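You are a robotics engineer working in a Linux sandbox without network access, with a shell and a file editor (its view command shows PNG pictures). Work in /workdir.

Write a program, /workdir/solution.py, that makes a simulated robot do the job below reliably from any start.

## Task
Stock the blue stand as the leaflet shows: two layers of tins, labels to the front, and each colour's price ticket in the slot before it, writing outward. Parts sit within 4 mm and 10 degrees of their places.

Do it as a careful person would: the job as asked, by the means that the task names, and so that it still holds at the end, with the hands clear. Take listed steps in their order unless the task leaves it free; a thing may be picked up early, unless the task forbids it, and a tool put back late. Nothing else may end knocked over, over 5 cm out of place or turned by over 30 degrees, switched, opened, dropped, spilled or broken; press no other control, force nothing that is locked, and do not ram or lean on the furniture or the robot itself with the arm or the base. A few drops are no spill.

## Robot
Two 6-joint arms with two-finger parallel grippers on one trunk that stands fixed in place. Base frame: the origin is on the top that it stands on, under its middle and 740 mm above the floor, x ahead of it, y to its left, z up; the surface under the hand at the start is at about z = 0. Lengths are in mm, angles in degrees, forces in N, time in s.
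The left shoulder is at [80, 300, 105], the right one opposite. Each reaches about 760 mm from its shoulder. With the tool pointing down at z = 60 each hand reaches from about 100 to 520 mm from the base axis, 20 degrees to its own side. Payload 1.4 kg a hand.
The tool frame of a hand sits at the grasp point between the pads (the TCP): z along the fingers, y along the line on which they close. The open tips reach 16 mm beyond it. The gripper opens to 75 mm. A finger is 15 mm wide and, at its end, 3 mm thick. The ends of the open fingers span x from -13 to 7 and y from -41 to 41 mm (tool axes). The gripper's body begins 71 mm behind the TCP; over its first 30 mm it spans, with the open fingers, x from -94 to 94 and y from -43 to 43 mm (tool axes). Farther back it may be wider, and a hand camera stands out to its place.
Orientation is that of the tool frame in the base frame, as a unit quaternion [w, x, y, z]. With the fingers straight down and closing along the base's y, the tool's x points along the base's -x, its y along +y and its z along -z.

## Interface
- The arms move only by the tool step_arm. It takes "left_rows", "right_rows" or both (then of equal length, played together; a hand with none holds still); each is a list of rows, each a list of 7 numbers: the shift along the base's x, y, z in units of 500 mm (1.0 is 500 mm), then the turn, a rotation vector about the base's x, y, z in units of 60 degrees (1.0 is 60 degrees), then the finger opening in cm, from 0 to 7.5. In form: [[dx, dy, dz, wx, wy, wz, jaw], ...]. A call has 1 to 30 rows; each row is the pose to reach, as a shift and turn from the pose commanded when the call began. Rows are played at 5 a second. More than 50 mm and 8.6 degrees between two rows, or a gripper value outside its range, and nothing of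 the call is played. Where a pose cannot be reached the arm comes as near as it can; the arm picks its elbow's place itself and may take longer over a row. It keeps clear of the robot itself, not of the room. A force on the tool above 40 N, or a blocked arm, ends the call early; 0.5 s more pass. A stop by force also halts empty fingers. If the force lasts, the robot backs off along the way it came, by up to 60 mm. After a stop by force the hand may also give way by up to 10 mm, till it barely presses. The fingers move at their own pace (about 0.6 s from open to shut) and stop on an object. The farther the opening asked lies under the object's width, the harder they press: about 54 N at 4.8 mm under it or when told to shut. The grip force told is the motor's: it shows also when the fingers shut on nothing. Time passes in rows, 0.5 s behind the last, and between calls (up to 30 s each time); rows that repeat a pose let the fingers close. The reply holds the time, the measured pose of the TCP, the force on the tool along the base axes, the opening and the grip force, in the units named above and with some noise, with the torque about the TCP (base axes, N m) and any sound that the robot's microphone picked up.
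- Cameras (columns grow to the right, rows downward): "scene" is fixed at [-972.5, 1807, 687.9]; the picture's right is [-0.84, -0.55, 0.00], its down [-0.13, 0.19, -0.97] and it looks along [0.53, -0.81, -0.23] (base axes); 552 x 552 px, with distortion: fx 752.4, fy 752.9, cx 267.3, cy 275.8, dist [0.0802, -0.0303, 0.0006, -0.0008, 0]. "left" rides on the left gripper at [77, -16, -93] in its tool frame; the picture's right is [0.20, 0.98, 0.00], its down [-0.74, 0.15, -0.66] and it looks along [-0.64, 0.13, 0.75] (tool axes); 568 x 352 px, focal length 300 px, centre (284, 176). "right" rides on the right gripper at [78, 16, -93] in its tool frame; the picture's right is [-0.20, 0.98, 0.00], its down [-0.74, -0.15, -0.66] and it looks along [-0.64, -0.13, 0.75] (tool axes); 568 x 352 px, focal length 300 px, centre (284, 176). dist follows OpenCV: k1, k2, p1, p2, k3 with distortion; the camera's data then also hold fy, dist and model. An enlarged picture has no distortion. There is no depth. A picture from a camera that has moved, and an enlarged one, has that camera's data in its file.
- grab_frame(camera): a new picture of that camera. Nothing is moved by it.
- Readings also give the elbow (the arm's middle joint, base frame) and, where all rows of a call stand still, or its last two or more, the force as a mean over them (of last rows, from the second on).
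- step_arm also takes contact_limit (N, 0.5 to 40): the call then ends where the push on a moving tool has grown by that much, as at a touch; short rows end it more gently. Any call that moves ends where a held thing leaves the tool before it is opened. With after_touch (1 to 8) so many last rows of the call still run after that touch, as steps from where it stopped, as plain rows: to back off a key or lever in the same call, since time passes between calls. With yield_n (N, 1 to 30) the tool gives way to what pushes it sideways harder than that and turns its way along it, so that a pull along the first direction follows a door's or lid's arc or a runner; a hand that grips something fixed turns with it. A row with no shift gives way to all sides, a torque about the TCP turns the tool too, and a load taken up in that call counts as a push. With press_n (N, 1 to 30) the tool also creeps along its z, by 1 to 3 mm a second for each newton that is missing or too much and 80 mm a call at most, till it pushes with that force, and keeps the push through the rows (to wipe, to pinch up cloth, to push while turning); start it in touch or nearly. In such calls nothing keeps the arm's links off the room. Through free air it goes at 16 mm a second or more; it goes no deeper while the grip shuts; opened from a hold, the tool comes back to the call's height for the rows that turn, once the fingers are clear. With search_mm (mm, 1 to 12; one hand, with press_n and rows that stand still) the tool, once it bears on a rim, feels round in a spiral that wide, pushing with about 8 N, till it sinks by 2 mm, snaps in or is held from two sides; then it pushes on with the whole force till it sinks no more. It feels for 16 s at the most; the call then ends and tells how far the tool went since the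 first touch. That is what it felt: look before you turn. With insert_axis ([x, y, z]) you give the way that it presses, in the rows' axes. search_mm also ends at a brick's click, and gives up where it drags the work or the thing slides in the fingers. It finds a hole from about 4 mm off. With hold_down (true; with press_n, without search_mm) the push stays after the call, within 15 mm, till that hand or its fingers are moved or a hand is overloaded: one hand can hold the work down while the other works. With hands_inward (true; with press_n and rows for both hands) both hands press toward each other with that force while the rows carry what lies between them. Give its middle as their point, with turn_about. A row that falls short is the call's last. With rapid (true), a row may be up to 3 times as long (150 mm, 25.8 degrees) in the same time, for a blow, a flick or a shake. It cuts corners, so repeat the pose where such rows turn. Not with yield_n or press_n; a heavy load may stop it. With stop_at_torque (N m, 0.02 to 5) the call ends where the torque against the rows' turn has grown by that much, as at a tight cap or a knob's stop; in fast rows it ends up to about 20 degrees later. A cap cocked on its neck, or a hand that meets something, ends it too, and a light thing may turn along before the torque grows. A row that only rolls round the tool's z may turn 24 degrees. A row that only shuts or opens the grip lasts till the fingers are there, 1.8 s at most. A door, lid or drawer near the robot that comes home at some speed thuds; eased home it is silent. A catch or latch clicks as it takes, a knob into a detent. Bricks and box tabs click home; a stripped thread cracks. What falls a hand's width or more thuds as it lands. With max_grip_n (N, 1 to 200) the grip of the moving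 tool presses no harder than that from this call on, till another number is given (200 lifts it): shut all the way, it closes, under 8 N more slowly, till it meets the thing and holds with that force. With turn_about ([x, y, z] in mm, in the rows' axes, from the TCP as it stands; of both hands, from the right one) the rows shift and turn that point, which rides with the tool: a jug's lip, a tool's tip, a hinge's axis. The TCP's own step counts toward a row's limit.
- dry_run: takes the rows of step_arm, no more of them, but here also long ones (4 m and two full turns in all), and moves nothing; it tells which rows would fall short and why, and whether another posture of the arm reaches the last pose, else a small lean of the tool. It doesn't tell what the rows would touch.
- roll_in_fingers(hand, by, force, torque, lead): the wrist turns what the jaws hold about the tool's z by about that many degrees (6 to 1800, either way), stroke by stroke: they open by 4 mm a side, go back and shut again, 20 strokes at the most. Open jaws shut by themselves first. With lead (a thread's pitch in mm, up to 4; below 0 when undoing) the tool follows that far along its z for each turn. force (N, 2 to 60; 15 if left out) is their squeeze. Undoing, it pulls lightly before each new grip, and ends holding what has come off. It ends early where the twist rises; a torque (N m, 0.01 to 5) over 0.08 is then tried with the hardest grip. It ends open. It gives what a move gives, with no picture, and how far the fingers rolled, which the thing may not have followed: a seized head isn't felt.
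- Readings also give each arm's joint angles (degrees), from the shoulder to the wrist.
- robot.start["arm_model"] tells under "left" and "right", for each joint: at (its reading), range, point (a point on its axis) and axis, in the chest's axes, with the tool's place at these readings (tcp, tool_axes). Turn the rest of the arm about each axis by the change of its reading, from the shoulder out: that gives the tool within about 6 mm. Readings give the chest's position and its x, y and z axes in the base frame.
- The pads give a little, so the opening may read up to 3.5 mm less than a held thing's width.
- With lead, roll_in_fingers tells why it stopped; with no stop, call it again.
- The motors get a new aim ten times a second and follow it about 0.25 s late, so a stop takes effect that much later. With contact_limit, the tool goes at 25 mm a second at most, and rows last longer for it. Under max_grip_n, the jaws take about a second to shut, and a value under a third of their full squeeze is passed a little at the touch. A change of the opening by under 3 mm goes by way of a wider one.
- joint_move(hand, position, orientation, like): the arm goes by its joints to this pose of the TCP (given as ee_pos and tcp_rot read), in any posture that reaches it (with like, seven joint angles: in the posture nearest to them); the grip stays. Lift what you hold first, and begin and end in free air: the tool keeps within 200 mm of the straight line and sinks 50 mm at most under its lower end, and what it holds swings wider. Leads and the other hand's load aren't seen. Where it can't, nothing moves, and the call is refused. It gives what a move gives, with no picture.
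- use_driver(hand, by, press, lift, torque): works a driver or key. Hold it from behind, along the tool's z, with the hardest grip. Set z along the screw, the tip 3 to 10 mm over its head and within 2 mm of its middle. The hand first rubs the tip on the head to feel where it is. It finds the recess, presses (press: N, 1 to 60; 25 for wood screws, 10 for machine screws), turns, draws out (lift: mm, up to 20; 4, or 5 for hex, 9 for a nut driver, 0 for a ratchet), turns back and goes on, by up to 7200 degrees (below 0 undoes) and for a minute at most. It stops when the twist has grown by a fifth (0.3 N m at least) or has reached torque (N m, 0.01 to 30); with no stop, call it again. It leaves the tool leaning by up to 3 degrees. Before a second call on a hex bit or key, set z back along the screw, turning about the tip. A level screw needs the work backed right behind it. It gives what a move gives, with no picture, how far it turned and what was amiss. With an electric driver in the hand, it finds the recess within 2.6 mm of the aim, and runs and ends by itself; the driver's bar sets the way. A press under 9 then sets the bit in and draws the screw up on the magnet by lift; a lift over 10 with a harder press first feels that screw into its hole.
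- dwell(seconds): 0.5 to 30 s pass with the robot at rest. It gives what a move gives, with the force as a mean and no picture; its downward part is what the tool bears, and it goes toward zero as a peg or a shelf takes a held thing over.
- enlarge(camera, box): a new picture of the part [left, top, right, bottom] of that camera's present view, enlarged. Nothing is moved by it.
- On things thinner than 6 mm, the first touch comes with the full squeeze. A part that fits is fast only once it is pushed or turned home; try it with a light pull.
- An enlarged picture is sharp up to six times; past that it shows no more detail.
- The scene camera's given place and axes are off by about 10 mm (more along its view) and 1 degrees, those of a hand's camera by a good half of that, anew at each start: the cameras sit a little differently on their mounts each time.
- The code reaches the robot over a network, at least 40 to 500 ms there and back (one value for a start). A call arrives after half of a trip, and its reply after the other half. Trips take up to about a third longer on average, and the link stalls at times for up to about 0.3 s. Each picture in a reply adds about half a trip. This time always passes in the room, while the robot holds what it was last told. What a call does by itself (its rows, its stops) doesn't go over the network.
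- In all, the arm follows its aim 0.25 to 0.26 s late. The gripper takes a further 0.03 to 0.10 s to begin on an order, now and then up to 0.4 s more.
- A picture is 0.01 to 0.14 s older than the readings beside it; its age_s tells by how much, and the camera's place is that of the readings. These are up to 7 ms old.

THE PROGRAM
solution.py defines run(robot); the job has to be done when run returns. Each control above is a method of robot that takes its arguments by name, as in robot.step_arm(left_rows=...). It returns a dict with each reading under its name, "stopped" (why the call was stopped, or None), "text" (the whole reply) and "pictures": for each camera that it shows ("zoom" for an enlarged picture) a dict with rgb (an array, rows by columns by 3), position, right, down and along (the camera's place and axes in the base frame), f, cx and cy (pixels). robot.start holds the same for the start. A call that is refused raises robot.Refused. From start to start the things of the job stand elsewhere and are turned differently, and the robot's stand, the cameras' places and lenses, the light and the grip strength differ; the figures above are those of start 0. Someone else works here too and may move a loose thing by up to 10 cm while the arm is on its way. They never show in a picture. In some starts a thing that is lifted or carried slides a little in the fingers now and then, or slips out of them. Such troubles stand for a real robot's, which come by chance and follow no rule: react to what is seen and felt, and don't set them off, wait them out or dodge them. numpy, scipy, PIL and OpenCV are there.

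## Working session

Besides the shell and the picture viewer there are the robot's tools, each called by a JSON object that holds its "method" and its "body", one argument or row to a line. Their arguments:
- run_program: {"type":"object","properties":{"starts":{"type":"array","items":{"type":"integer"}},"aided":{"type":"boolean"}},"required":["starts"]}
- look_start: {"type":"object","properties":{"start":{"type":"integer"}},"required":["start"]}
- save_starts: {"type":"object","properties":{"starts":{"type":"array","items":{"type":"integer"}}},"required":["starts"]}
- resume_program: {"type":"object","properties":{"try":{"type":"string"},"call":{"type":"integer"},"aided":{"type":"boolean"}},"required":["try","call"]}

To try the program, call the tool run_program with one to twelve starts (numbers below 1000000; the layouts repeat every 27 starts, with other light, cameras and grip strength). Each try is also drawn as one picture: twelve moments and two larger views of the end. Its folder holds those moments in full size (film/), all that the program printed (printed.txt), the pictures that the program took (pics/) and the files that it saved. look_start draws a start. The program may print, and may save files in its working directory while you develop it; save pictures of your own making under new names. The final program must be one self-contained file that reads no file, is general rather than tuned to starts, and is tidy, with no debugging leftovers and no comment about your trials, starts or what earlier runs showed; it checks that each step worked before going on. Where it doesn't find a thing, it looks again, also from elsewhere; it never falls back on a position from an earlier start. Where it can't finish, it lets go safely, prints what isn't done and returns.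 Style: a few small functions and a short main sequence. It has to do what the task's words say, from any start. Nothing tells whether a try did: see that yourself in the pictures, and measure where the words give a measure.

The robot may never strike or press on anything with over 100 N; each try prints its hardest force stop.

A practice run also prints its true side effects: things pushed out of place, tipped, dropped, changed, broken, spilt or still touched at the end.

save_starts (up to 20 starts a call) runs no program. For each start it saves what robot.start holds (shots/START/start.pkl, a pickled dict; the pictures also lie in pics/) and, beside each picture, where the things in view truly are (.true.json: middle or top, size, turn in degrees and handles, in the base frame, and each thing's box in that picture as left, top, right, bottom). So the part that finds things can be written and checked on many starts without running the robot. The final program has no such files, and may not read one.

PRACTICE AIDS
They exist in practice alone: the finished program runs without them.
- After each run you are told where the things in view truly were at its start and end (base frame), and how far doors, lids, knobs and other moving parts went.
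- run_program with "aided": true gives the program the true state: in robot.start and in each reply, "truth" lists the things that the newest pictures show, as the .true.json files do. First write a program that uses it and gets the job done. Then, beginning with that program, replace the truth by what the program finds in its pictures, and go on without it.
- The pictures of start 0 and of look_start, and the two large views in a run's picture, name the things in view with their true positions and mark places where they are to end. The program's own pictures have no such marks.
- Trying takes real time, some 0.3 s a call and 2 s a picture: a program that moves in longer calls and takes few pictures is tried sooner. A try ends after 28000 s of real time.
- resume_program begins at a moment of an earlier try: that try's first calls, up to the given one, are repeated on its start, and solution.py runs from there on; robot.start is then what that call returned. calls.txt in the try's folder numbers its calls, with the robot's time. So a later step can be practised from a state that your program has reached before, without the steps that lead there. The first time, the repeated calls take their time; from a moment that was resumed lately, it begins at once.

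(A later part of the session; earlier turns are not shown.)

```bash
cd /workdir; cat src/c_things.py src/d_arm.py
```

```text
# ---------------------------------------------------------------- tins and tickets (the front of each faces its -x)

COLOURS = 'green', 'red', 'yellow', 'orange'  # from left to right, as on the leaflet
TIN_HALF, TIN_RADIUS, LABEL_RADIUS, LABEL_HALF, TRAY = 43.75, 26.5, 26.2, 40.1, 4
LEVELS = np.array([TRAY, FLOOR, FLOOR + 2 * TIN_HALF]) + TIN_HALF  # of a tin's middle: tray, first and second layer
AROUND = np.arange(0, 360, 5) * DEG
ADRIFT = spread(4, 4, 4, 4, 4, 6)  # how far off a fallen thing may be
TABLE_TOP = grid(np.arange(-250, 331, 58), np.arange(-480, 481, 60), [40], [.15])  # places to look at, with their weights
PULL_TURNS, PULL_Z = np.array([-1.2, -.6, 0, .6]), 41.5  # of each kind's ring pull against its label
PULL_SIDE = [(13.7, 2), (12.4, 6), (9.3, 8.6), (4.4, 9.1), (-3, 8.7), (-10.5, 7.3), (-19.5, 3.9), (-21.4, 0)]
PULL = outline(np.array([(x, s * y, PULL_Z) for s in (1, -1) for x, y in PULL_SIDE[::s]]), 3)


def kinds(rgb, palette):
    """For each colour the kind that it belongs to, or -1. A palette has hues, their widths, least saturations and values."""
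    hue, saturation, value = cv2.cvtColor(rgb.reshape(1, -1, 3), cv2.COLOR_RGB2HSV)[0].T
    off = abs((hue[:, None] - palette[0] + 180) % 360 - 180)
    _, width, pale, dark = np.array(palette)[:, off.argmin(1)]
    return np.where((off.min(1) < width) & (saturation > pale) & (value > dark), off.argmin(1), -1).reshape(rgb.shape[:-1])


def wall(azimuth, z, radius=LABEL_RADIUS):
    azimuth, z = np.broadcast_arrays(azimuth, z)
    return np.stack([-radius * np.cos(azimuth), -radius * np.sin(azimuth), z], -1)


def ring(azimuths, z, radius=LABEL_RADIUS):
    return np.c_[wall(azimuths, z, radius), wall(azimuths + np.pi / 2, 0, 1)]


def seam(azimuth, zs):
    return np.c_[wall(azimuth, zs), np.tile([0, 0, 1], (len(zs), 1))]


def field(*corners):
    """The outline of a pale field on a label, from corners given by the way round the tin and the height."""
    round_, z, _, onward, up, _ = outline(np.c_[corners, np.zeros(len(corners))], 2.5).T
    azimuths = round_ / LABEL_RADIUS
    return np.c_[wall(azimuths, z), wall(azimuths + np.pi / 2, up, onward)]


def oblong(left, right, low, high):
    return field((left, high), (right, high), (right, low), (left, low))


TABLE, BARCODE, TITLE = (-70.7, -40, -18, 32), (41.9, 70, -18, 4.2), (-25.6, 25.6, 19.7, 34.7)
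DISC = field(*np.c_[np.sin(AROUND[::2]), np.cos(AROUND[::2])] * 15.8 - (0, 4))
FIELDS = [np.vstack([oblong(*TABLE), oblong(*BARCODE), front]) for front in (oblong(*TITLE), DISC)]  # for two kinds each
PALE = [TABLE, BARCODE, TITLE, (-18, 18, -15, 15)], [TABLE, BARCODE, (-14, 14, -18, 10)]


def facing(points, eye):
    """The cosine at which points on a tin's wall are seen."""
    return ((eye - points) * points * [1, 1, 0]).sum(-1) / norm(eye - points) / LABEL_RADIUS


def on_stand(T):
    return (abs(T[..., 0, 3] + 12) < 73) & (abs(T[..., 1, 3]) < WALL_Y)


def yaw(T):
    return np.arctan2(T[1, 0], T[0, 0])


def grips(tilts, azimuths, ahead, up):
    """Tool poses in a thing's frame, by tilt and azimuth, with the TCP that far from the middle."""
    return turn(2, azimuths) @ (shift(ahead, 0, up) @ grip(0, np.array(tilts) * DEG))[:, None]


def blockers(picture, things, but=None):
    """What may hide something in the picture, in the camera's frame."""
    near = [t for t in things if t is not but and norm(t.pose[:3, 3] - picture.camera[:3, 3]) < 600]
    return picture.hand + placed(inv(picture.camera), [solid for thing in near for solid in thing.solids()])


class Thing:
    """A tin or a ticket, as it is or as it shall be."""

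    def __init__(self, kind, T):
        self.kind, self.pose, self.tries = kind, T, 0

    def __str__(self):
        return '%s %s at y %d, z %d' % (COLOURS[self.kind], type(self).__name__.lower(), *self.pose[1:3, 3])

    @property
    def fallen(self):
        return not self.near(self.upright(), 8, self.ASKEW)

    def at_rest(self):
        return self.pose if self.fallen else self.upright()

    def solids(self):
        return placed(self.pose, [self.SOLID])

    def like(self, other):
        return type(self) is type(other) and self.kind == other.kind

    def near(self, T, mm, degrees=180):
        off = to_vector(inv(T) @ self.pose)
        return norm(off[:2]) < mm and abs(off[2]) < max(mm, 4) and norm(off[3:]) <= degrees * DEG

    def sits(self, goal):
        """Whether it is at the goal; the more tries that has cost, the more of the tolerance may be used."""
        return self.like(goal) and self.near(goal.pose, *np.multiply(self.TOLERANCE, min(.62 + .03 * goal.tries, .92)))

    def fit(self, picture, prior, covariance, blockers, least=25):
        """Find the pose near the prior one. Gives the share of its edges that show, or 0 if it isn't there."""
        def edges_at(M):
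            edges = self.edges(picture, M)
            return edges[picture.unhidden(apply(M, edges[:, :3]), blockers, 2)]
        M = inv(picture.camera) @ prior
        if len(edges_at(M)) < least:
            return 0
        M, _, good = refine(picture, seek(picture, M, edges_at, covariance), edges_at, M, covariance, (4, 3, 2))
        if good.sum() > least and good.mean() > .5:
            self.pose = picture.camera @ M
            return good.mean()
        return 0


class Tin(Thing):
    SOLID = hull([wall(AROUND[::6], z, 27.5) for z in (-TIN_HALF, TIN_HALF)])
    SKIN, FOOT = wall(*grid(AROUND[::9], np.linspace(-1, 1, 5) * TIN_HALF).T, 27.5), shift(z=-TIN_HALF)
    SIDEWAYS = np.outer([1, -1], [50, 62, 76, 90, 104, 118, 130]).ravel()  # shallow grips: the tips stay above a tray's rim
    GRIPS = np.vstack([grips([-50, -30, -15, 0, 10, 20, 28, 36, 50], AROUND[::2], 0, TIN_HALF - 22),
                       grips(SIDEWAYS, AROUND[::2], -9 * np.sign(SIDEWAYS), (90 - abs(SIDEWAYS)) * .55)])
    GRIP_COSTS = np.r_[8, 2.5, 1.2, .6, .2, 0, .4, 1.2, 8, 9 + abs(abs(SIDEWAYS) - 90) / 40][:, None]
    COUNT, TURNS, WIDTH, OPENING, TOLERANCE, ASKEW, SKEW = 4, 36, 53, 75, (4, 10), 7, .18
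    PALETTE = [120, 2, 46, 27], [65, 30, 12, 30], [.12, .55, .62, .62], [10, 25, 45, 50]
    TINTS = np.array([(-1, .5, 0), (1, -.6, -.4), (.4, .6, -1), (1, -.5, -.5)])
    RESTING, HELD = spread(3, 3, 1, .5, .5, 4), spread(2, 2, 3, 2, 2, 3)  # how far off it may be
    AREA = np.vstack([grid(np.arange(-170, 200, 40), np.outer([1, -1], np.arange(270, 490, 40)).ravel(), [91], [1]), TABLE_TOP])
    SLANT = 0, 0, .55

    def upright(self):
        """The nearest pose in which it stands as usual."""
        x, y, z = self.pose[:3, 3]
        return shift(x, y, LEVELS[1 + (z > 100)] if on_stand(self.pose) else LEVELS[0]) @ turn(2, yaw(self.pose))

    def way_out(self, T, solids):
        """Shifts that lead from resting at T into free air: on the stand forward first, and off a lone neighbour."""
        if not on_stand(T) or T[2, 2] < .99:
            return np.array([(0, 0, 6), (0, 0, 35), (0, 0, 70), (0, 0, 105)])
        left, right = distance(solids, T[:3, 3] + [(0, 38, -30), (0, -38, -30)]) < 0
        aside = 10 * (int(right) - int(left))
        if T[2, 3] < 100:
            return np.array([(0, 0, 6), (-22, aside, 9), (-22, aside, 55), (-22, aside, 102)])
        return np.array([(0, 0, 5), (-22, aside, 9), (-48, aside, 14), (-72, aside, 25)])

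    def edges(self, picture, M):
        eye, tint = inv(M)[:3, 3], self.TINTS[self.kind]
        rims = [ring(AROUND, s * (TIN_HALF - .55), TIN_RADIUS) for s in (1, -1)]
        plain = [rim[(facing(rim[:, :3], eye) < 0) == (s * eye[2] > TIN_HALF)] for rim, s in zip(rims, (1, -1))]
        if norm(eye[:2]) > .3 * norm(eye):
            middle, half = np.arctan2(-eye[1], -eye[0]), np.arccos(LABEL_RADIUS / norm(eye[:2]))
            plain += [seam(middle + s * half, np.arange(-38, 39, 3)) for s in (1, -1)]
        label = tinted(np.vstack([ring(AROUND, -LABEL_HALF), ring(AROUND, LABEL_HALF) * [1, 1, 1, -1, -1, -1],
                                  FIELDS[self.kind // 2]]), tint)
        pull = (PULL.reshape(-1, 3) @ turn(2, PULL_TURNS[self.kind])[:3, :3].T).reshape(-1, 6)
        over_rim = pull[:, :3] + (eye - pull[:, :3]) * (TIN_HALF - PULL_Z) / max(eye[2] - PULL_Z, .1)
        return np.vstack([tinted(np.vstack(plain), 0), label[facing(label[:, :3], eye) > .25],
                          tinted(pull[norm(over_rim[:, :2]) < 24], (0, .3, .7))])

    def gripped(self, hold):
        """The pads bring the tin to their middle."""
        return hold @ shift(y=inv(hold)[1, 3])

    def read(self, picture, blockers):
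        """The tin that stands here: its kind from the label's colour, its turn from the ring pull. None if unclear."""
        M = inv(picture.camera) @ self.pose
        points = wall(*grid(AROUND, np.arange(0, 39, 4)).T)
        points = apply(M, points[facing(points, inv(M)[:3, 3]) > .25])
        points = points[picture.unhidden(points, blockers, 2)]
        if len(points) < 30 or picture.unhidden(apply(M, PULL[:, :3]), blockers).mean() < .85:
            return None
        votes = np.bincount(kinds(sample(picture.rgb, picture.pixels(points)), self.PALETTE) + 1, minlength=5)[1:]
        match = match_pull(picture, M)
        if votes.max() < max(.15 * len(points), .75 * votes.sum()) or match.max() < .35:
            return None
        tin = Tin(votes.argmax(), self.pose @ turn(2, AROUND[match.argmax()] - PULL_TURNS[votes.argmax()]))
        return tin if tin.fit(picture, tin.pose, spread(2, 2, 2, .4, .4, 3), blockers) else None

    @staticmethod
    def find_fallen(picture, kind, things):
        return find_fallen_tin(picture, kind, things)


def find_lids(picture, z):
    """Where round lids show at this height: a ring filter on the picture's plan view."""
    camera, ahead = picture.camera[:3, 3], picture.camera[:3, 2]
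    if camera[2] < z + 40:
        return []
    corner = camera[:2] + ahead[:2] * min((camera[2] - z) / max(-ahead[2], .1), 250) - 240
    points = apply(inv(picture.camera), grid(corner[0] + np.arange(480), corner[1] + np.arange(480), [z])).reshape(480, 480, 3)
    coarse = points[2::4, 2::4]
    shown = np.kron(picture.unhidden(coarse, picture.hand) & (norm(coarse) < min(2.4 * (camera[2] - z), 450)), np.ones((4, 4)))
    down, right = np.gradient(cv2.GaussianBlur(np.log(sample(picture.rgb, picture.pixels(points)) + 25), (0, 0), .7), axis=(0, 1))
    grain = ((down + 1j * right) ** 2).sum(-1)
    offsets = np.arange(-29, 30)[:, None] + 1j * np.arange(-29, 30)
    hoop = np.clip(2.2 - abs(abs(offsets) - 26), 0, 1)
    cover = fftconvolve(shown, hoop, 'same') / hoop.sum()
    score = fftconvolve(grain / (abs(grain) + .004) * shown, hoop * np.exp(-2j * np.angle(offsets)), 'same').real
    score *= (cover > .7) / np.maximum(cover, .7) / hoop.sum()
    return [shift(*(corner + at), z - TIN_HALF) for at in np.argwhere((score == maximum_filter(score, 41)) & (score > .4))]


def detail(image):
    return cv2.GaussianBlur(image, (0, 0), 1) - cv2.GaussianBlur(image, (0, 0), 5)


def match_pull(picture, M):
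    """How well the lid matches a ring pull turned by each of the angles AROUND."""
    drawn = np.zeros((91, 91), np.float32)
    cv2.fillPoly(drawn, [np.rint(45 + 2 * PULL[:, 1::-1]).astype(np.int32)], 1)
    cv2.circle(drawn, (45, 54), 13, 0, -1)
    cv2.circle(drawn, (45, 21), 6, 0, -1)
    span = np.arange(-26.5, 27, .5)
    lid = sample(picture.rgb[..., 2], picture.pixels(apply(M, grid(span, span, [PULL_Z]))).reshape(len(span), len(span), 2))
    lid, drawn = np.tanh(8 * detail(np.log(lid + 20))), detail(drawn)
    turned = [cv2.warpAffine(drawn, cv2.getRotationMatrix2D((45, 45), angle / DEG, 1), (91, 91)) for angle in AROUND]
    return np.array([cv2.matchTemplate(lid, one, cv2.TM_CCORR).max() for one in turned]) / abs(drawn).sum()


FRONT = wall(*grid(np.arange(-60, 61, 10) * DEG, np.linspace(-38, 38, 20)).T)  # of a label, and points just beside it
BESIDE = np.vstack([grid([-3], [-29, 29], np.linspace(-36, 36, 9)), wall(*grid(np.arange(-60, 61, 15) * DEG, [-43, 43]).T)])
FLIPS = turn(0, np.array([[0], [np.pi]])) @ turn(2, AROUND)


def label_weights(kind):
    """For each of the FLIPS, weights for the label's colour at FRONT and BESIDE."""
    x, y, z = np.moveaxis(apply(inv(FLIPS), FRONT), -1, 0)
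    round_ = np.arctan2(-y, -x) * LABEL_RADIUS
    pale = np.any([(left < round_) & (round_ < right) & (low < z) & (z < high) for left, right, low, high in PALE[kind // 2]], 0)
    return np.dstack([(1 - 1.8 * pale) / len(FRONT), np.full(pale.shape[:2] + (len(BESIDE),), -.7 / len(BESIDE))])


def height(axes):
    """Of a tin's middle above its lowest point."""
    return TIN_RADIUS * norm(axes[..., :2]) + TIN_HALF * abs(axes[..., 2])


def tumbled(picture, pixels):
    """Random poses of a tin that covers these pixels, with its front to the camera."""
    eye, rays, count = picture.camera[:3, 3], picture.rays(pixels) @ picture.camera[:3, :3].T, len(pixels)
    axes = RNG.normal(size=(count, 3)) * np.c_[np.ones((count, 2)), RNG.choice([0, 0, 1, 10], count)]
    axes /= norm(axes)[:, None]
    z = RNG.choice([TRAY, TRAY, FLOOR, 100], count) + height(axes)
    middles = np.c_[eye[:2] + rays[:, :2] * ((z + 15 - eye[2]) / rays[:, 2].clip(max=-.01))[:, None] + RNG.normal(0, 17, (count, 2)), z]
    sides = np.cross(axes, middles - eye)
    sides /= norm(sides)[:, None]
    return pose(np.stack([np.cross(sides, axes), sides, axes], -1), middles)[(norm(middles - eye) < 400) & (abs(middles[:, 1]) < 530)]


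def depth_map(picture, things):
    """How far away the hand, the displays and the things are at each pixel."""
    cells = grid(*(np.arange(1.5, n, 4) for n in picture.size)).reshape(*picture.size // 4, 2)
    depths = first_hit(blockers(picture, things) + placed(inv(picture.camera), DISPLAYS), picture.rays(cells))
    return np.float32(np.kron(depths.T.clip(max=FAR), np.ones((4, 4))))


def find_fallen_tin(picture, kind, things):
    """A tin in any posture, where its colour shows and nothing known accounts for that; and whether it is beyond doubt."""
    coloured, depths = kinds(cv2.GaussianBlur(picture.rgb, (0, 0), 1), Tin.PALETTE) == kind, depth_map(picture, things)
    evidence = np.float32((coloured - .3) * (depth_map(picture, [t for t in things if t.kind == kind]) == FAR))
    pixels, weights = np.argwhere(cv2.blur(evidence, (5, 5)) > .5)[:, ::-1], label_weights(kind)
    poses = tumbled(picture, RNG.choice(pixels, 8000) * 1.) if len(pixels) > 100 else []
    if not len(poses):
        return None, False

    def cover(T, blur, weights):
        points, eye = apply(inv(picture.camera) @ T, np.vstack([FRONT, BESIDE])), (inv(T) @ picture.camera)[:, :3, 3]
        at, sunk = picture.pixels(points), np.where(on_stand(T), FLOOR, 2) + height(T[:, :3, 2]) - T[:, 2, 3]
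        shown = picture.inside(at) & (sample(depths, at) > points[..., 2])
        match = weights @ (sample(cv2.GaussianBlur(evidence, (0, 0), blur), at) * shown).T
        return match * np.sqrt(-eye[:, 0].clip(max=0) / norm(eye)) - .02 * sunk.clip(0)

    first, options = poses[cover(poses, 3, np.vstack(weights[:, ::3])).max(0).argmax()], []
< truncated lines 280-292 >
...D, EDGES = hull(CORNERS), wires(CORNERS, 1.2)
    SKIN, FOOT = grid([0], [-33, 0, 33], [-23, 0, 23]), shift(z=-23)
    TILTS = np.r_[-40:0:10, 0:50:5]
    GRIPS = np.vstack(shift(y=np.array([0, -23, 23])[:, None, None]) @ grips(TILTS, np.array([-90, 90]) * DEG, 0, 15) @ shift(z=-10))
    GRIP_COSTS = np.add.outer([0, 1, 1], ((TILTS - 10) / 22) ** 2).reshape(-1, 1)
    COUNT, TURNS, WIDTH, OPENING, TOLERANCE, ASKEW, SKEW = 1, 1, 3, 18, (8, 22), 30, .6  # in its slot, it is free to lean
    PALETTE = [172, -2, 48, 29], [20, 14, 10, 9], [.25, .45, .55, .62], [35, 45, 60, 90]
    TINTS = np.array([(-.75, 1.1, -.35), (1, -.6, -.4), (.4, .6, -1), (1, -.5, -.5)])
    RESTING, HELD = spread(2, 2.5, 1, 1, 3, 2), spread(1, 2, 2, 3, 1, 1)
    AREA = np.vstack([grid(np.arange(-230, -80, 35), np.arange(-210, 211, 35), [45], [1]), TABLE_TOP * [1, 1, 1, .3]])
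    SLANT = .4, 0, .45
    LEVEL, LEAN = 29, -5 * DEG  # it goes into a slot leaning forward, which keeps the hand off the tins

    def upright(self):
        x, y, _ = apply(self.pose, [(0, 0, -15)])[0]
        z, lean = (self.LEVEL + 2, self.LEAN) if abs(x - SLOT_X) < 8 else (self.LEVEL, 0)
        return shift(x, y, z - 15) @ turn(1, lean) @ turn(2, yaw(self.pose)) @ shift(z=15)

    def way_out(self, T, solids):
        across = np.clip(-100 - T[0, 3], -25, 45)
        return np.array([(5 * T[0, 2], 0, 17), (5 * T[0, 2], 0, 21), (.3 * across, 0, 60), (across, 0, 105)])

    def edges(self, picture, M):
        edges = self.EDGES[apply(picture.camera @ M, self.EDGES[:, :3])[:, 2] > RAIL_TOP + 3]
        return silhouette(picture, M, [self.SOLID], edges, self.TINTS[self.kind])

    def gripped(self, hold):
        """The pads lay the ticket flat between them."""
        across = np.sign(hold[0, 1]) * np.eye(3)[0]
        down = hold[:3, 2] * [0, 1, 1] / norm(hold[1:3, 2])
        return pose(np.c_[np.cross(across, down), across, down], hold[:3, 3] * [0, 1, 1])

    def read(self, picture, blockers):
        """This ticket, fitted and with its written face as its front. None if unclear."""
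        if not self.fit(picture, self.pose, spread(6, 6, .7, .5, 1.5, 25), blockers, 50):
            return None
        M = inv(picture.camera) @ self.pose
        eye, face = inv(M)[:3, 3], apply(M, grid([0], np.arange(-26, 27), np.arange(-2, 18)))
        colours = sample(picture.rgb, picture.pixels(face))
        ink = np.log(colours.sum(1) + 20).std()
        if (abs(eye[0]) < .3 * norm(eye) or not picture.unhidden(face, blockers, 3).all() or .11 < ink < .16
                or (kinds(colours, self.PALETTE) == self.kind).mean() < .4):
            return None
        return Ticket(self.kind, self.pose @ turn(2, np.pi * ((eye[0] > 0) == (ink > .14))))

    @staticmethod
    def find_fallen(picture, kind, things):
        return None, False


def find_tickets(picture):
    """A ticket for each patch of a ticket's colour, not yet checked."""
    colours, found = kinds(cv2.GaussianBlur(picture.rgb, (0, 0), 1), Ticket.PALETTE), []
    for kind in range(4):
        mask = cv2.morphologyEx(np.uint8(colours == kind), cv2.MORPH_OPEN, np.ones((3, 3)))
        _, _, sizes, middles = cv2.connectedComponentsWithStats(cv2.morphologyEx(mask, cv2.MORPH_CLOSE, np.ones((5, 5))))
        for area, ray in zip(sizes[1:, 4], picture.rays(middles[1:]) @ picture.camera[:3, :3].T):
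            depth = (picture.camera[2, 3] - Ticket.LEVEL - 8) / max(-ray[2], .01)
            x, y, _ = picture.camera[:3, 3] + depth * ray
            if -330 < x < SLOT_X + 15 and abs(y) < 310 and depth < 380 and 200 < area * (depth / picture.f) ** 2 < 4000:
                found.append(Ticket(kind, shift(x, y, Ticket.LEVEL)))
    return found


# ---------------------------------------------------------------- an arm: its calibration, its shape and its moves

class Trouble(Exception):
    pass


# What is calibrated: the arm's base in the world (6), joint offsets (6), the camera's seat (6),
# how the joints give under the hand's weight (6), and a tin's weight as a share of the hand's (1).
USUAL = np.r_[np.zeros(18), np.array([0, 1.7, 1.3, 2.3, 5.7, 2]) * DEG / 1000, .25]
DOUBT = np.r_[40, 80, 1.5, np.array([.5, .6, 4, .1, .8, .8, 3, 3, 3]) * DEG, 6, 6, 6, np.full(3, .6 * DEG),
              np.array([.1, 1.5, 1.5, 3, 3, 3]) * DEG / 1000, .15]
WOBBLE = spread(.7, .7, .7, .2, .2, .2)  # of the camera, about its calibrated pose
PLAY = np.array([.13, .25, .16, .23, .31, .15]) * DEG  # by which friction keeps each joint behind its aim
SAG = np.array([0, 1.2, 1.45, 7.7, 7, 9]) * DEG / 1000  # of each joint per mm of a tin's lever
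PARKED = np.array([0, -35, 67, 58, 0, 0]) * DEG

FINGER = [(x, r, z, r) for z, r, xs in ((13, 2.5, (-8, 2)), (0, 3, (-14, 4)), (-15, 4, (-20, 5)), (-30, 6, (-28, -10, 5)),
                                        (-48, 8, (-45, -20, 4)), (-68, 11, (-78, -50, -22, 5))) for x in xs]
HAND = [(x, y, -78, 12) for x in (-84, -44, -5) for y in (-30, 30)] + [
    (-44, 0, -105, 31), (-44, 0, -138, 31), (-44, 0, -170, 32), (-81, 0, -98, 17), (85, -18, -103, 19), (35, -9, -120, 10)]
FOREARM = np.array([(0, 0, 0, 55), (0, 0, 85, 45), (0, 0, 170, 45)])
JOINT_BOX = np.array([(0, 0, 0, 50), (-67, -12, 52, 30), (-67, 12, 52, 30)]
                     + [(x, y, z, 14) for x in (-54, -81) for y, z in ((-16, 76), (-9, 87), (0, 90), (9, 87), (16, 76))])


def levers(frames, point):
    """The lever of a weight at this point of the tool about each joint."""
    at = apply(frames[-1], [point])[..., 0, :]
    return np.stack([(np.cross(at - F[..., :3, 3], [0, 0, -1]) * F[..., :3, axis]).sum(-1)
                     for F, (_, axis) in zip(frames, CHAIN)], -1)


def wobble(M):
    """The camera's wobble as a covariance of the pose M of what it sees."""
    carry = to_vector(inv(M) @ from_vector(np.eye(6) * 1e-5) @ M).T * 1e5
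    return carry @ WOBBLE @ carry.T


class Arm:
    """Angles and poses are the true ones, in the world's frame, unless they are called readings or aims."""

    def __init__(self, robot, name):
        self.robot, self.name, self.side = robot, name, 1 if name == 'left' else -1
        self.nominal = shift(60, 300 * self.side, 105)
        self.held, self.hold, self.origin = None, None, None  # the thing, the tool's pose in its frame, where it stood
        self.lost, self.jaw, self.opening, self.way_out = None, 75, 75, []
        self.sights, self.params, self.covariance, self.touch_up = [], USUAL, np.eye(len(USUAL)), np.eye(4)
        self.read(robot.start)
        self.aim = self.reading
        self.seat = inv(links(self.nominal, self.reading)[-1]) @ camera_pose(robot.start['pictures'][name])
        self.develop(robot.start['pictures'][name])

    def read(self, reply):
        w, *axis = reply[self.name + '_tcp_rot']
        self.reading = joints(self.nominal, pose(Rotation.from_quat(axis + [w]).as_matrix(), reply[self.name + '_ee_pos']))
        self.gap = reply[self.name + '_finger_gap']

    @property
    def load(self):
        return float(isinstance(self.held, Tin))

    @property
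    def carried(self):
        return apply(inv(self.hold), self.held.SKIN) if self.held else np.zeros((0, 3))

    @property
    def base(self):
        return self.touch_up @ self.base_for(self.params)

    @property
    def mount(self):
        return self.seat @ from_vector(self.params[12:18])

    @property
    def angles(self):
        return self.reading + self.error(self.reading + self.params[6:12], self.load, self.params)

    @property
    def tool(self):
        return links(self.base, self.angles)[-1]

    @property
    def parked(self):
        return abs(self.angles - PARKED).max() < 8 * DEG

    def base_for(self, params):
        return from_vector(params[..., :6]) @ shift(-305, 50) @ self.nominal

    def error(self, angles, load, params):
        """How far the joints truly are beyond their readings."""
        frames = links(self.nominal, angles)
        weight = levers(frames, (-44, 0, -110)) + params[..., 24:] * load * levers(frames, (0, 0, 20))
        return params[..., 6:12] + params[..., 18:24] * weight

    def misfit(self, readings, loads, Ms):
        """How the stand's expected poses differ from the seen ones, and the derivatives by the parameters."""
        params = self.params + np.vstack([0 * DOUBT, np.diag(DOUBT) * 1e-4])[:, None]
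        angles = readings + self.error(readings + params[..., 6:12], loads, params)
        cameras = links(self.base_for(params), angles)[-1] @ self.seat @ from_vector(params[..., 12:18])
        off = to_vector(inv(cameras @ Ms))
        return off[0], (off[1:] - off[0]).transpose(1, 2, 0) * 1e4

    def calibrate(self):
        readings, loads, Ms, weights = map(np.array, zip(*self.sights))
        for _ in range(3 if len(Ms) < 20 else 1):
            off, J = self.misfit(readings, loads, Ms)
            trust = weights / (1 + off[:, None] @ weights @ off[..., None] / 20)
            self.covariance = np.linalg.inv(np.eye(len(USUAL)) + (J.transpose(0, 2, 1) @ trust @ J).sum(0))
            slope = (self.params - USUAL) / DOUBT + (off[:, None] @ trust @ J).sum(0)[0]
            self.params = self.params - self.covariance @ slope * DOUBT

    def develop(self, data):
        self.picture = Picture(data, self.tool @ self.mount, placed(inv(self.mount), self.hand_solids()))
        return self.picture

    def snap(self, things):
        """A picture. Where it shows the stand, that improves the calibration and sets the arm right hereabouts."""
        self.touch_up = np.eye(4)
        picture = self.develop(self.robot.grab_frame(camera=self.name)['pictures'][self.name])
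        M = inv(picture.camera)
        J = self.misfit(self.reading[None], self.load, M)[1][0]
        doubt = J @ self.covariance @ J.T + wobble(M)
        M, information, good = fit_stand(picture, doubt, blockers(picture, things))
        if good.sum() > 40 and good.mean() > .55:
            weight = np.linalg.inv(4 * np.linalg.inv(information + 1e-3 * np.linalg.inv(doubt)) + wobble(M))
            self.sights.append((self.reading, [self.load], M, weight))
            self.calibrate()
            self.touch_up = inv(self.tool @ self.mount @ M)
            picture.camera = inv(M)
        return picture

    def hand_solids(self):
        finger = np.vstack([box((-11, 0, 15), (5, 3, 16)), box((-80, 0, -80), (10, 20, -64))]) + [0, self.gap / 2, 0]
        return [hull(finger), hull(finger * [1, -1, 1]), block((-90, -60, -105), (0, 60, -72))]

    def spheres(self, angles, gap, carried=np.zeros((0, 3))):
        """Middles and radii of spheres that cover the arm from the elbow on, with what it carries."""
        frames, finger = links(self.base, angles), np.array(FINGER) + [0, gap / 2, 0, 0]
        hand = np.vstack([finger, finger * [1, -1, 1, 1], np.array(HAND) * [1, self.side, 1, 1]])
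        parts = (frames[2], FOREARM), (frames[3], JOINT_BOX), (frames[-1], hand)
        middles = [apply(F, part[:, :3]) for F, part in parts] + [apply(frames[-1], carried)]
        return np.concatenate(middles, -2), np.r_[FOREARM[:, 3], JOINT_BOX[:, 3], hand[:, 3], np.zeros(carried.shape[-2])]

    def margin(self, angles):
        return np.minimum(margin(angles), margin(angles - self.params[6:12]))

    def reach(self, T, pivot=None):
        """Angles for tool poses. Those out of reach lean outward about the pivot as little as will do."""
        pivot = (T[..., :3, 3] if pivot is None else pivot)[..., None, :]
        frame = pose(np.eye(3), pivot) @ turn(2, yaw(self.base) + joints(self.base, T)[..., :1])
        angles = joints(self.base, frame @ turn(1, -np.arange(0, 43, 3) * DEG) @ inv(frame) @ T[..., None, :, :])
        first = np.minimum(self.margin(angles), 2.5).argmax(-1)
        return np.take_along_axis(angles, first[..., None, None], -2)[..., 0, :]

    def play(self, aims, **options):
        start, T = links(self.nominal, self.aim)[-1], links(self.nominal, aims)[-1]
        rows = np.c_[(T - start)[:, :3, 3] / 500, to_vector(T @ inv(start))[:, 3:] / (60 * DEG), [self.jaw / 10] * len(T)]
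        try:
            reply = self.robot.step_arm(**{self.name + '_rows': rows.tolist()}, **options)
        except self.robot.Refused as refusal:
            raise Trouble(refusal)
        self.read(reply)
        self.aim = self.reading if reply['stopped'] else aims[-1]
        if self.held and ('left the tool' in (reply['stopped'] or '') or self.gap < self.held.WIDTH / 3):
            self.lost, self.held = (self.held, np.array([self.held.pose[:2, 3], self.tool[:2, 3]])), None
            raise Trouble('it slipped out of the fingers')
        if self.held:
            self.held.pose = self.tool @ inv(self.hold)
        if reply['stopped']:
            raise Trouble(reply['stopped'])

    def follow(self, path, pace=28, touching=False):
        """Go through these angles, easing in and out and leading each joint by its play and its sag."""
        path = np.vstack([self.angles, path])
        path = np.vstack([np.linspace(a, b, 8, endpoint=False) for a, b in zip(path, path[1:])] + [path[-1]])
        tools = links(self.base, path)[-1]
        steps = to_vector(inv(tools[:-1]) @ tools[1:])
        arc = np.r_[0, np.cumsum(np.maximum(norm(steps[:, :3]), 330 * norm(steps[:, 3:])) + 1e-9)]
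        calls = int(arc[-1] / pace / 28) + 1
        share = np.linspace(0, 1, int(arc[-1] / pace / calls) + 3)
        for call in range(calls):
            along = arc[-1] * (call + share ** 2 * (3 - 2 * share)) / calls
            angles = np.transpose([np.interp(along, arc, column) for column in path.T])
            lead = PLAY * np.tanh(np.diff(angles, axis=0) / (.004 * DEG))
            load = self.load * (1 - touching * along[1:, None] / arc[-1])
            lead -= SAG * load * levers(links(self.nominal, angles[1:]), (0, 0, 20))
            self.play(angles[1:] - self.error(angles[1:], self.load, self.params) + lead)
            if not touching:
                self.aim = self.reading + lead[-1] + np.clip((self.aim - self.reading - lead[-1]) / 2, -.1 * DEG, .1 * DEG)

    def move(self, T, pace, touching=False):
        self.follow(joints(self.base, T), pace, touching)

    def settle(self, T, within):
        """Bring the TCP this near to a place that it has been sent to."""
        for _ in range(3):
            miss = norm((self.tool - T)[:3, 3])
            if miss > 8:
                raise Trouble('something is in the way')
            if miss > within:
                self.move(T, 4)

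    def withdraw(self):
        """Follow the way out from the last place of work, from the present height on."""
        higher = [angles for angles in self.way_out if links(self.base, angles)[-1][2, 3] > self.tool[2, 3] + 2]
        if higher:
            self.follow(higher, 13)
        self.way_out = []

    def set_jaw(self, opening):
        if opening != self.jaw:
            self.jaw = opening
            self.play(self.aim[None])
```

```bash
cd /workdir; cat src/e_plan.py
```

```text
# ---------------------------------------------------------------- keeping clear of the room, and planning

ROOM = [block((-FAR, -FAR, -FAR), (FAR, FAR, 2)), block((-FAR, -FAR, 0), (FAR, -509, FAR)),  # the table and its two walls
        block((385, -FAR, 0), (FAR, FAR, FAR)), block((60, -240, 0), (75, 240, 97))] + BLUE_SOLIDS[4:] + DISPLAYS
RIMS = block((-FAR, -FAR, -FAR), (FAR, FAR, 16))  # the fingers stay above the trays and the rack,
GOODS = block((-FAR, -FAR, -FAR), (FAR, FAR, 93))  # free moves above all that may stand on the table
UNSEEN = [block((-FAR, -FAR, 0), (FAR, FAR, 130)), block((-FAR, -FAR, 0), (FAR, -410, FAR)),
          block((80, -FAR, 0), (FAR, FAR, 320)), block((-FAR, 500, 0), (FAR, FAR, FAR))]  # till the stand is found
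POST = hull(prism([(60, 0), (45, 100), (-170, 800), (-280, 800), (-60, 0)], -50, 50))
PARKED_ARM = [hull([wall(AROUND[::6], z, 60) for z in (-105, 45)]), block((-60, -65, 280), (270, 65, 530)),
              hull(prism([(50, 0), (20, 430), (-80, 430), (-190, 200), (-40, -40)], -55, 55))]


def obstacles(arm, things, but=None):
    """The room, the things, the camera post, this arm's foot and the other arm, parked."""
    robot = placed(arm.nominal, PARKED_ARM[:1]) + placed(shift(y=-600 * arm.side) @ arm.nominal, PARKED_ARM) + [POST]
    return (ROOM + placed(arm.base @ inv(arm.nominal), robot) + ([] if arm.sights else UNSEEN)
            + [solid for thing in things if thing is not but and thing is not arm.held for solid in thing.solids()])


def clearance(arm, angles, solids, gap, *carried):
    middles, radii = arm.spheres(angles, gap, *carried)
    return distance(solids, middles) - radii


def route(arm, goal, solids):
    """A clear path to the goal angles: straight if that will do, else a curve bent by two control points."""
    share = np.linspace(0, 1, 26)[:, None]
    straight, gap = arm.angles + share * (goal - arm.angles), max(arm.gap, arm.jaw)
    first, last = clearance(arm, straight[[0, -1]], solids, gap, arm.carried).min(-1)
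    needed = np.minimum(np.minimum(first + 60 * share, last + 60 * (1 - share)) - 1, 22)[:, 0]
    bends, scatter = np.zeros((1, 2, 6)), np.array([12, 16, 16, 20, 20, 25]) * DEG
    for _ in range(9):
        paths = straight + 3 * share * (1 - share) * ((1 - share) * bends[:, :1] + share * bends[:, 1:])
        short = np.maximum(needed - clearance(arm, paths, solids, gap, arm.carried).min(-1),
                           3 * (min(2, *arm.margin(straight[[0, -1]])) - arm.margin(paths))).clip(0)
        order = np.argsort(short.sum(1) + short.max(1) * 5 + 20 * norm(bends).sum(1))
        if short[order[0]].max() < 3:
            return paths[order[0]]
        best = bends[order[:5]]
        scatter = scatter if len(bends) == 1 else .55 * scatter + .45 * best.std(0)
        bends = np.r_[best[:1], best.mean(0) + scatter * RNG.normal(size=(50, 2, 6))]
    return None


def travel(arm, goal, things):
    """Go to the goal angles through free air, if need be by way of a high posture."""
    solids, sunk = obstacles(arm, things) + [GOODS], -clearance(arm, arm.angles, [GOODS], arm.gap, arm.carried).min()
    if sunk > 0:
        arm.follow(arm.reach(shift(z=np.linspace(0, sunk + 14, 4)[1:]) @ arm.tool), 13)
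    for high in [None] + [np.r_[swing, -25 * DEG, 80 * DEG, 80 * DEG, 0, goal[5]] for swing in (arm.angles[0], goal[0])]:
        path = None if high is None else route(arm, high, solids)
        if path is not None:
            arm.follow(path)
        path = route(arm, goal, solids)
        if path is not None:
            return arm.follow(path)
    raise Trouble('there is no clear way')


def best_view(arm, targets, weights, things, taken, far, slant=Tin.SLANT):
    """Angles, unlike those taken, from which the camera sees most of the weighted targets; and which it sees.
    It is to be no farther from them than far, and off them along each axis by the share that slant gives."""
    angles = RNG.uniform([-80, -55, 30, 110, -45, -108], [80, 50, 135, 190, 45, 108], (4000, 6)) * DEG
    angles[:, 3] -= angles[:, 1] + angles[:, 2]
    tools = links(arm.base, angles)[-1]
    usable = (arm.margin(angles) > 4) & (tools[:, 2, 3] > 130)
    angles, cameras = angles[usable], tools[usable] @ arm.mount
    points = apply(inv(cameras), targets)
    seen = (norm(points) < far) & (abs(cameras[:, None, :3, 3] - targets) >= norm(points)[..., None] * slant).all(-1)
    seen &= arm.picture.inside(arm.picture.pixels(points), 30)
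    seen[seen] = arm.picture.unhidden(points[seen], placed(inv(arm.mount), arm.hand_solids()), 20)
    score = seen @ weights * np.prod([1 - np.exp(-2 * norm(angles - one) ** 2) for one in taken], 0)
    order = np.argsort(-score)[:400]
    clear = clearance(arm, angles[order], obstacles(arm, things) + [GOODS], arm.gap).min(-1) > 28
    return angles[order[clear.argmax()]] if clear.any() else PARKED, seen[order[clear.argmax()]]


def ways(arm, thing, T, holds, solids):
    """For a thing at rest at T with the tool at holds in its frame: the angles along which the
    open hand leaves it, and those along which the hand takes it away. Both begin at the grasp."""
    tools = T @ holds
    rise = np.maximum(55, 16 - clearance(arm, joints(arm.base, tools), [GOODS], thing.OPENING).min(-1))[..., None]
    back = -tools[..., None, :2, 2] * (rise.clip(max=73) * [0, 0, 0, 1])[..., None]
    shifts, away = np.vstack([np.zeros(3), thing.way_out(T, solids)]), (T - arm.base)[:2, 3]
    shifts[-1, :2] += away / norm(away) * np.clip(160 - norm(away), 0, 30)  # the arm cannot lift high right at its foot
    foot = T[:3, 3] + shifts - [0, 0, 30]
    return (arm.reach(shift(back[..., 0], back[..., 1], [0, 15, 38, 0] + rise * [0, 0, 0, 1]) @ tools[..., None, :, :]),
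            arm.reach(shift(*shifts.T) @ tools[..., None, :, :], foot))


def grip_costs(arm, thing, T, holds, solids, spare):
    """How awkward it is to take or leave the thing at T with each hold; infinite where it cannot be done."""
    costs, tools = np.full(holds.shape[:-2], np.inf), T @ holds
    near = arm.margin(joints(arm.base, shift(z=np.array([-3, 9])) @ tools[..., None, :, :])).min(-1)
    able = (near > spare / 2) & (abs(tools[..., 2, 1]) < thing.SKEW)
    if able.any():
        empty, laden = ways(arm, thing, T, holds[able], solids)
        room = clearance(arm, empty[:, [0, 2, 3]], solids + [RIMS], thing.OPENING).min((1, 2))
        laden_room = clearance(arm, laden[:, 1:], solids, thing.WIDTH, apply(inv(holds[able]), thing.SKIN)[:, None])
        laden_room[..., -len(thing.SKIN):] += 12
        room = np.minimum(room, laden_room.min((1, 2)))
        fit = (room > spare) & (arm.margin(np.concatenate([empty, laden], 1)).min(1) > spare / 2)
        costs[able] = np.where(fit, 6 * np.exp(-room.clip(0) / 5) + 3 * np.exp(-near[able] / 4), np.inf)
    return costs


class Plan:
    """The cheapest way to bring a thing to one of the spots, if need be by setting it down at others and taking it anew.
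    For each spot, and each of the thing's turns on it, ends tells what it costs to leave it there for good."""

    def __init__(self, arms, thing, spots, ends, things, spare):
        self.arms, self.thing, self.things, self.spots, self.spare = arms, thing, things, spots, spare
        usable = (thing.GRIP_COSTS[:, 0] < 9) | thing.fallen
        self.grips, self.to_go = thing.GRIPS[usable], ends
        tables = np.array([[self.costs(arm, T, self.grips, spare) for T in spots] for arm in arms])
        tables = np.stack([np.roll(tables, -k, -1) for k in range(thing.TURNS)], 2)  # arm, spot, turn, tilt, azimuth
        for _ in range(4):
            self.held_costs = 4 + thing.GRIP_COSTS[usable] + (tables + self.to_go[..., None, None]).min((1, 2))
            self.to_go = np.minimum(ends, (tables + self.held_costs[:, None, None]).min((0, 3, 4)))

    def costs(self, arm, T, holds, spare):
        return grip_costs(arm, self.thing, T, holds, obstacles(arm, self.things, self.thing), spare)

    def taking(self):
        """The whole cost, and the arm and hold with which to take the thing where it is."""
        costs = self.held_costs + [self.costs(arm, self.thing.at_rest(), self.grips, self.spare) for arm in self.arms]
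        costs += RNG.uniform(0, .05, costs.shape)
        arm, tilt, azimuth = np.unravel_index(costs.argmin(), costs.shape)
        return costs.min(), self.arms[arm], self.grips[tilt, azimuth]

    def leaving(self, arm):
        """Where to set the thing down, as the arm holds it now."""
        turns = turn(2, np.arange(self.thing.TURNS) * 2 * np.pi / self.thing.TURNS)
        for spare in min(self.spare, 1.5) - 1, -3:
            costs = np.minimum(self.to_go, 99) + [self.costs(arm, T, turns @ arm.hold, spare) for T in self.spots]
            if np.isfinite(costs.min()):
                spot, k = np.unravel_index(costs.argmin(), costs.shape)
                return self.spots[spot] @ turns[k]
        raise Trouble('there is nowhere to set it down')
```

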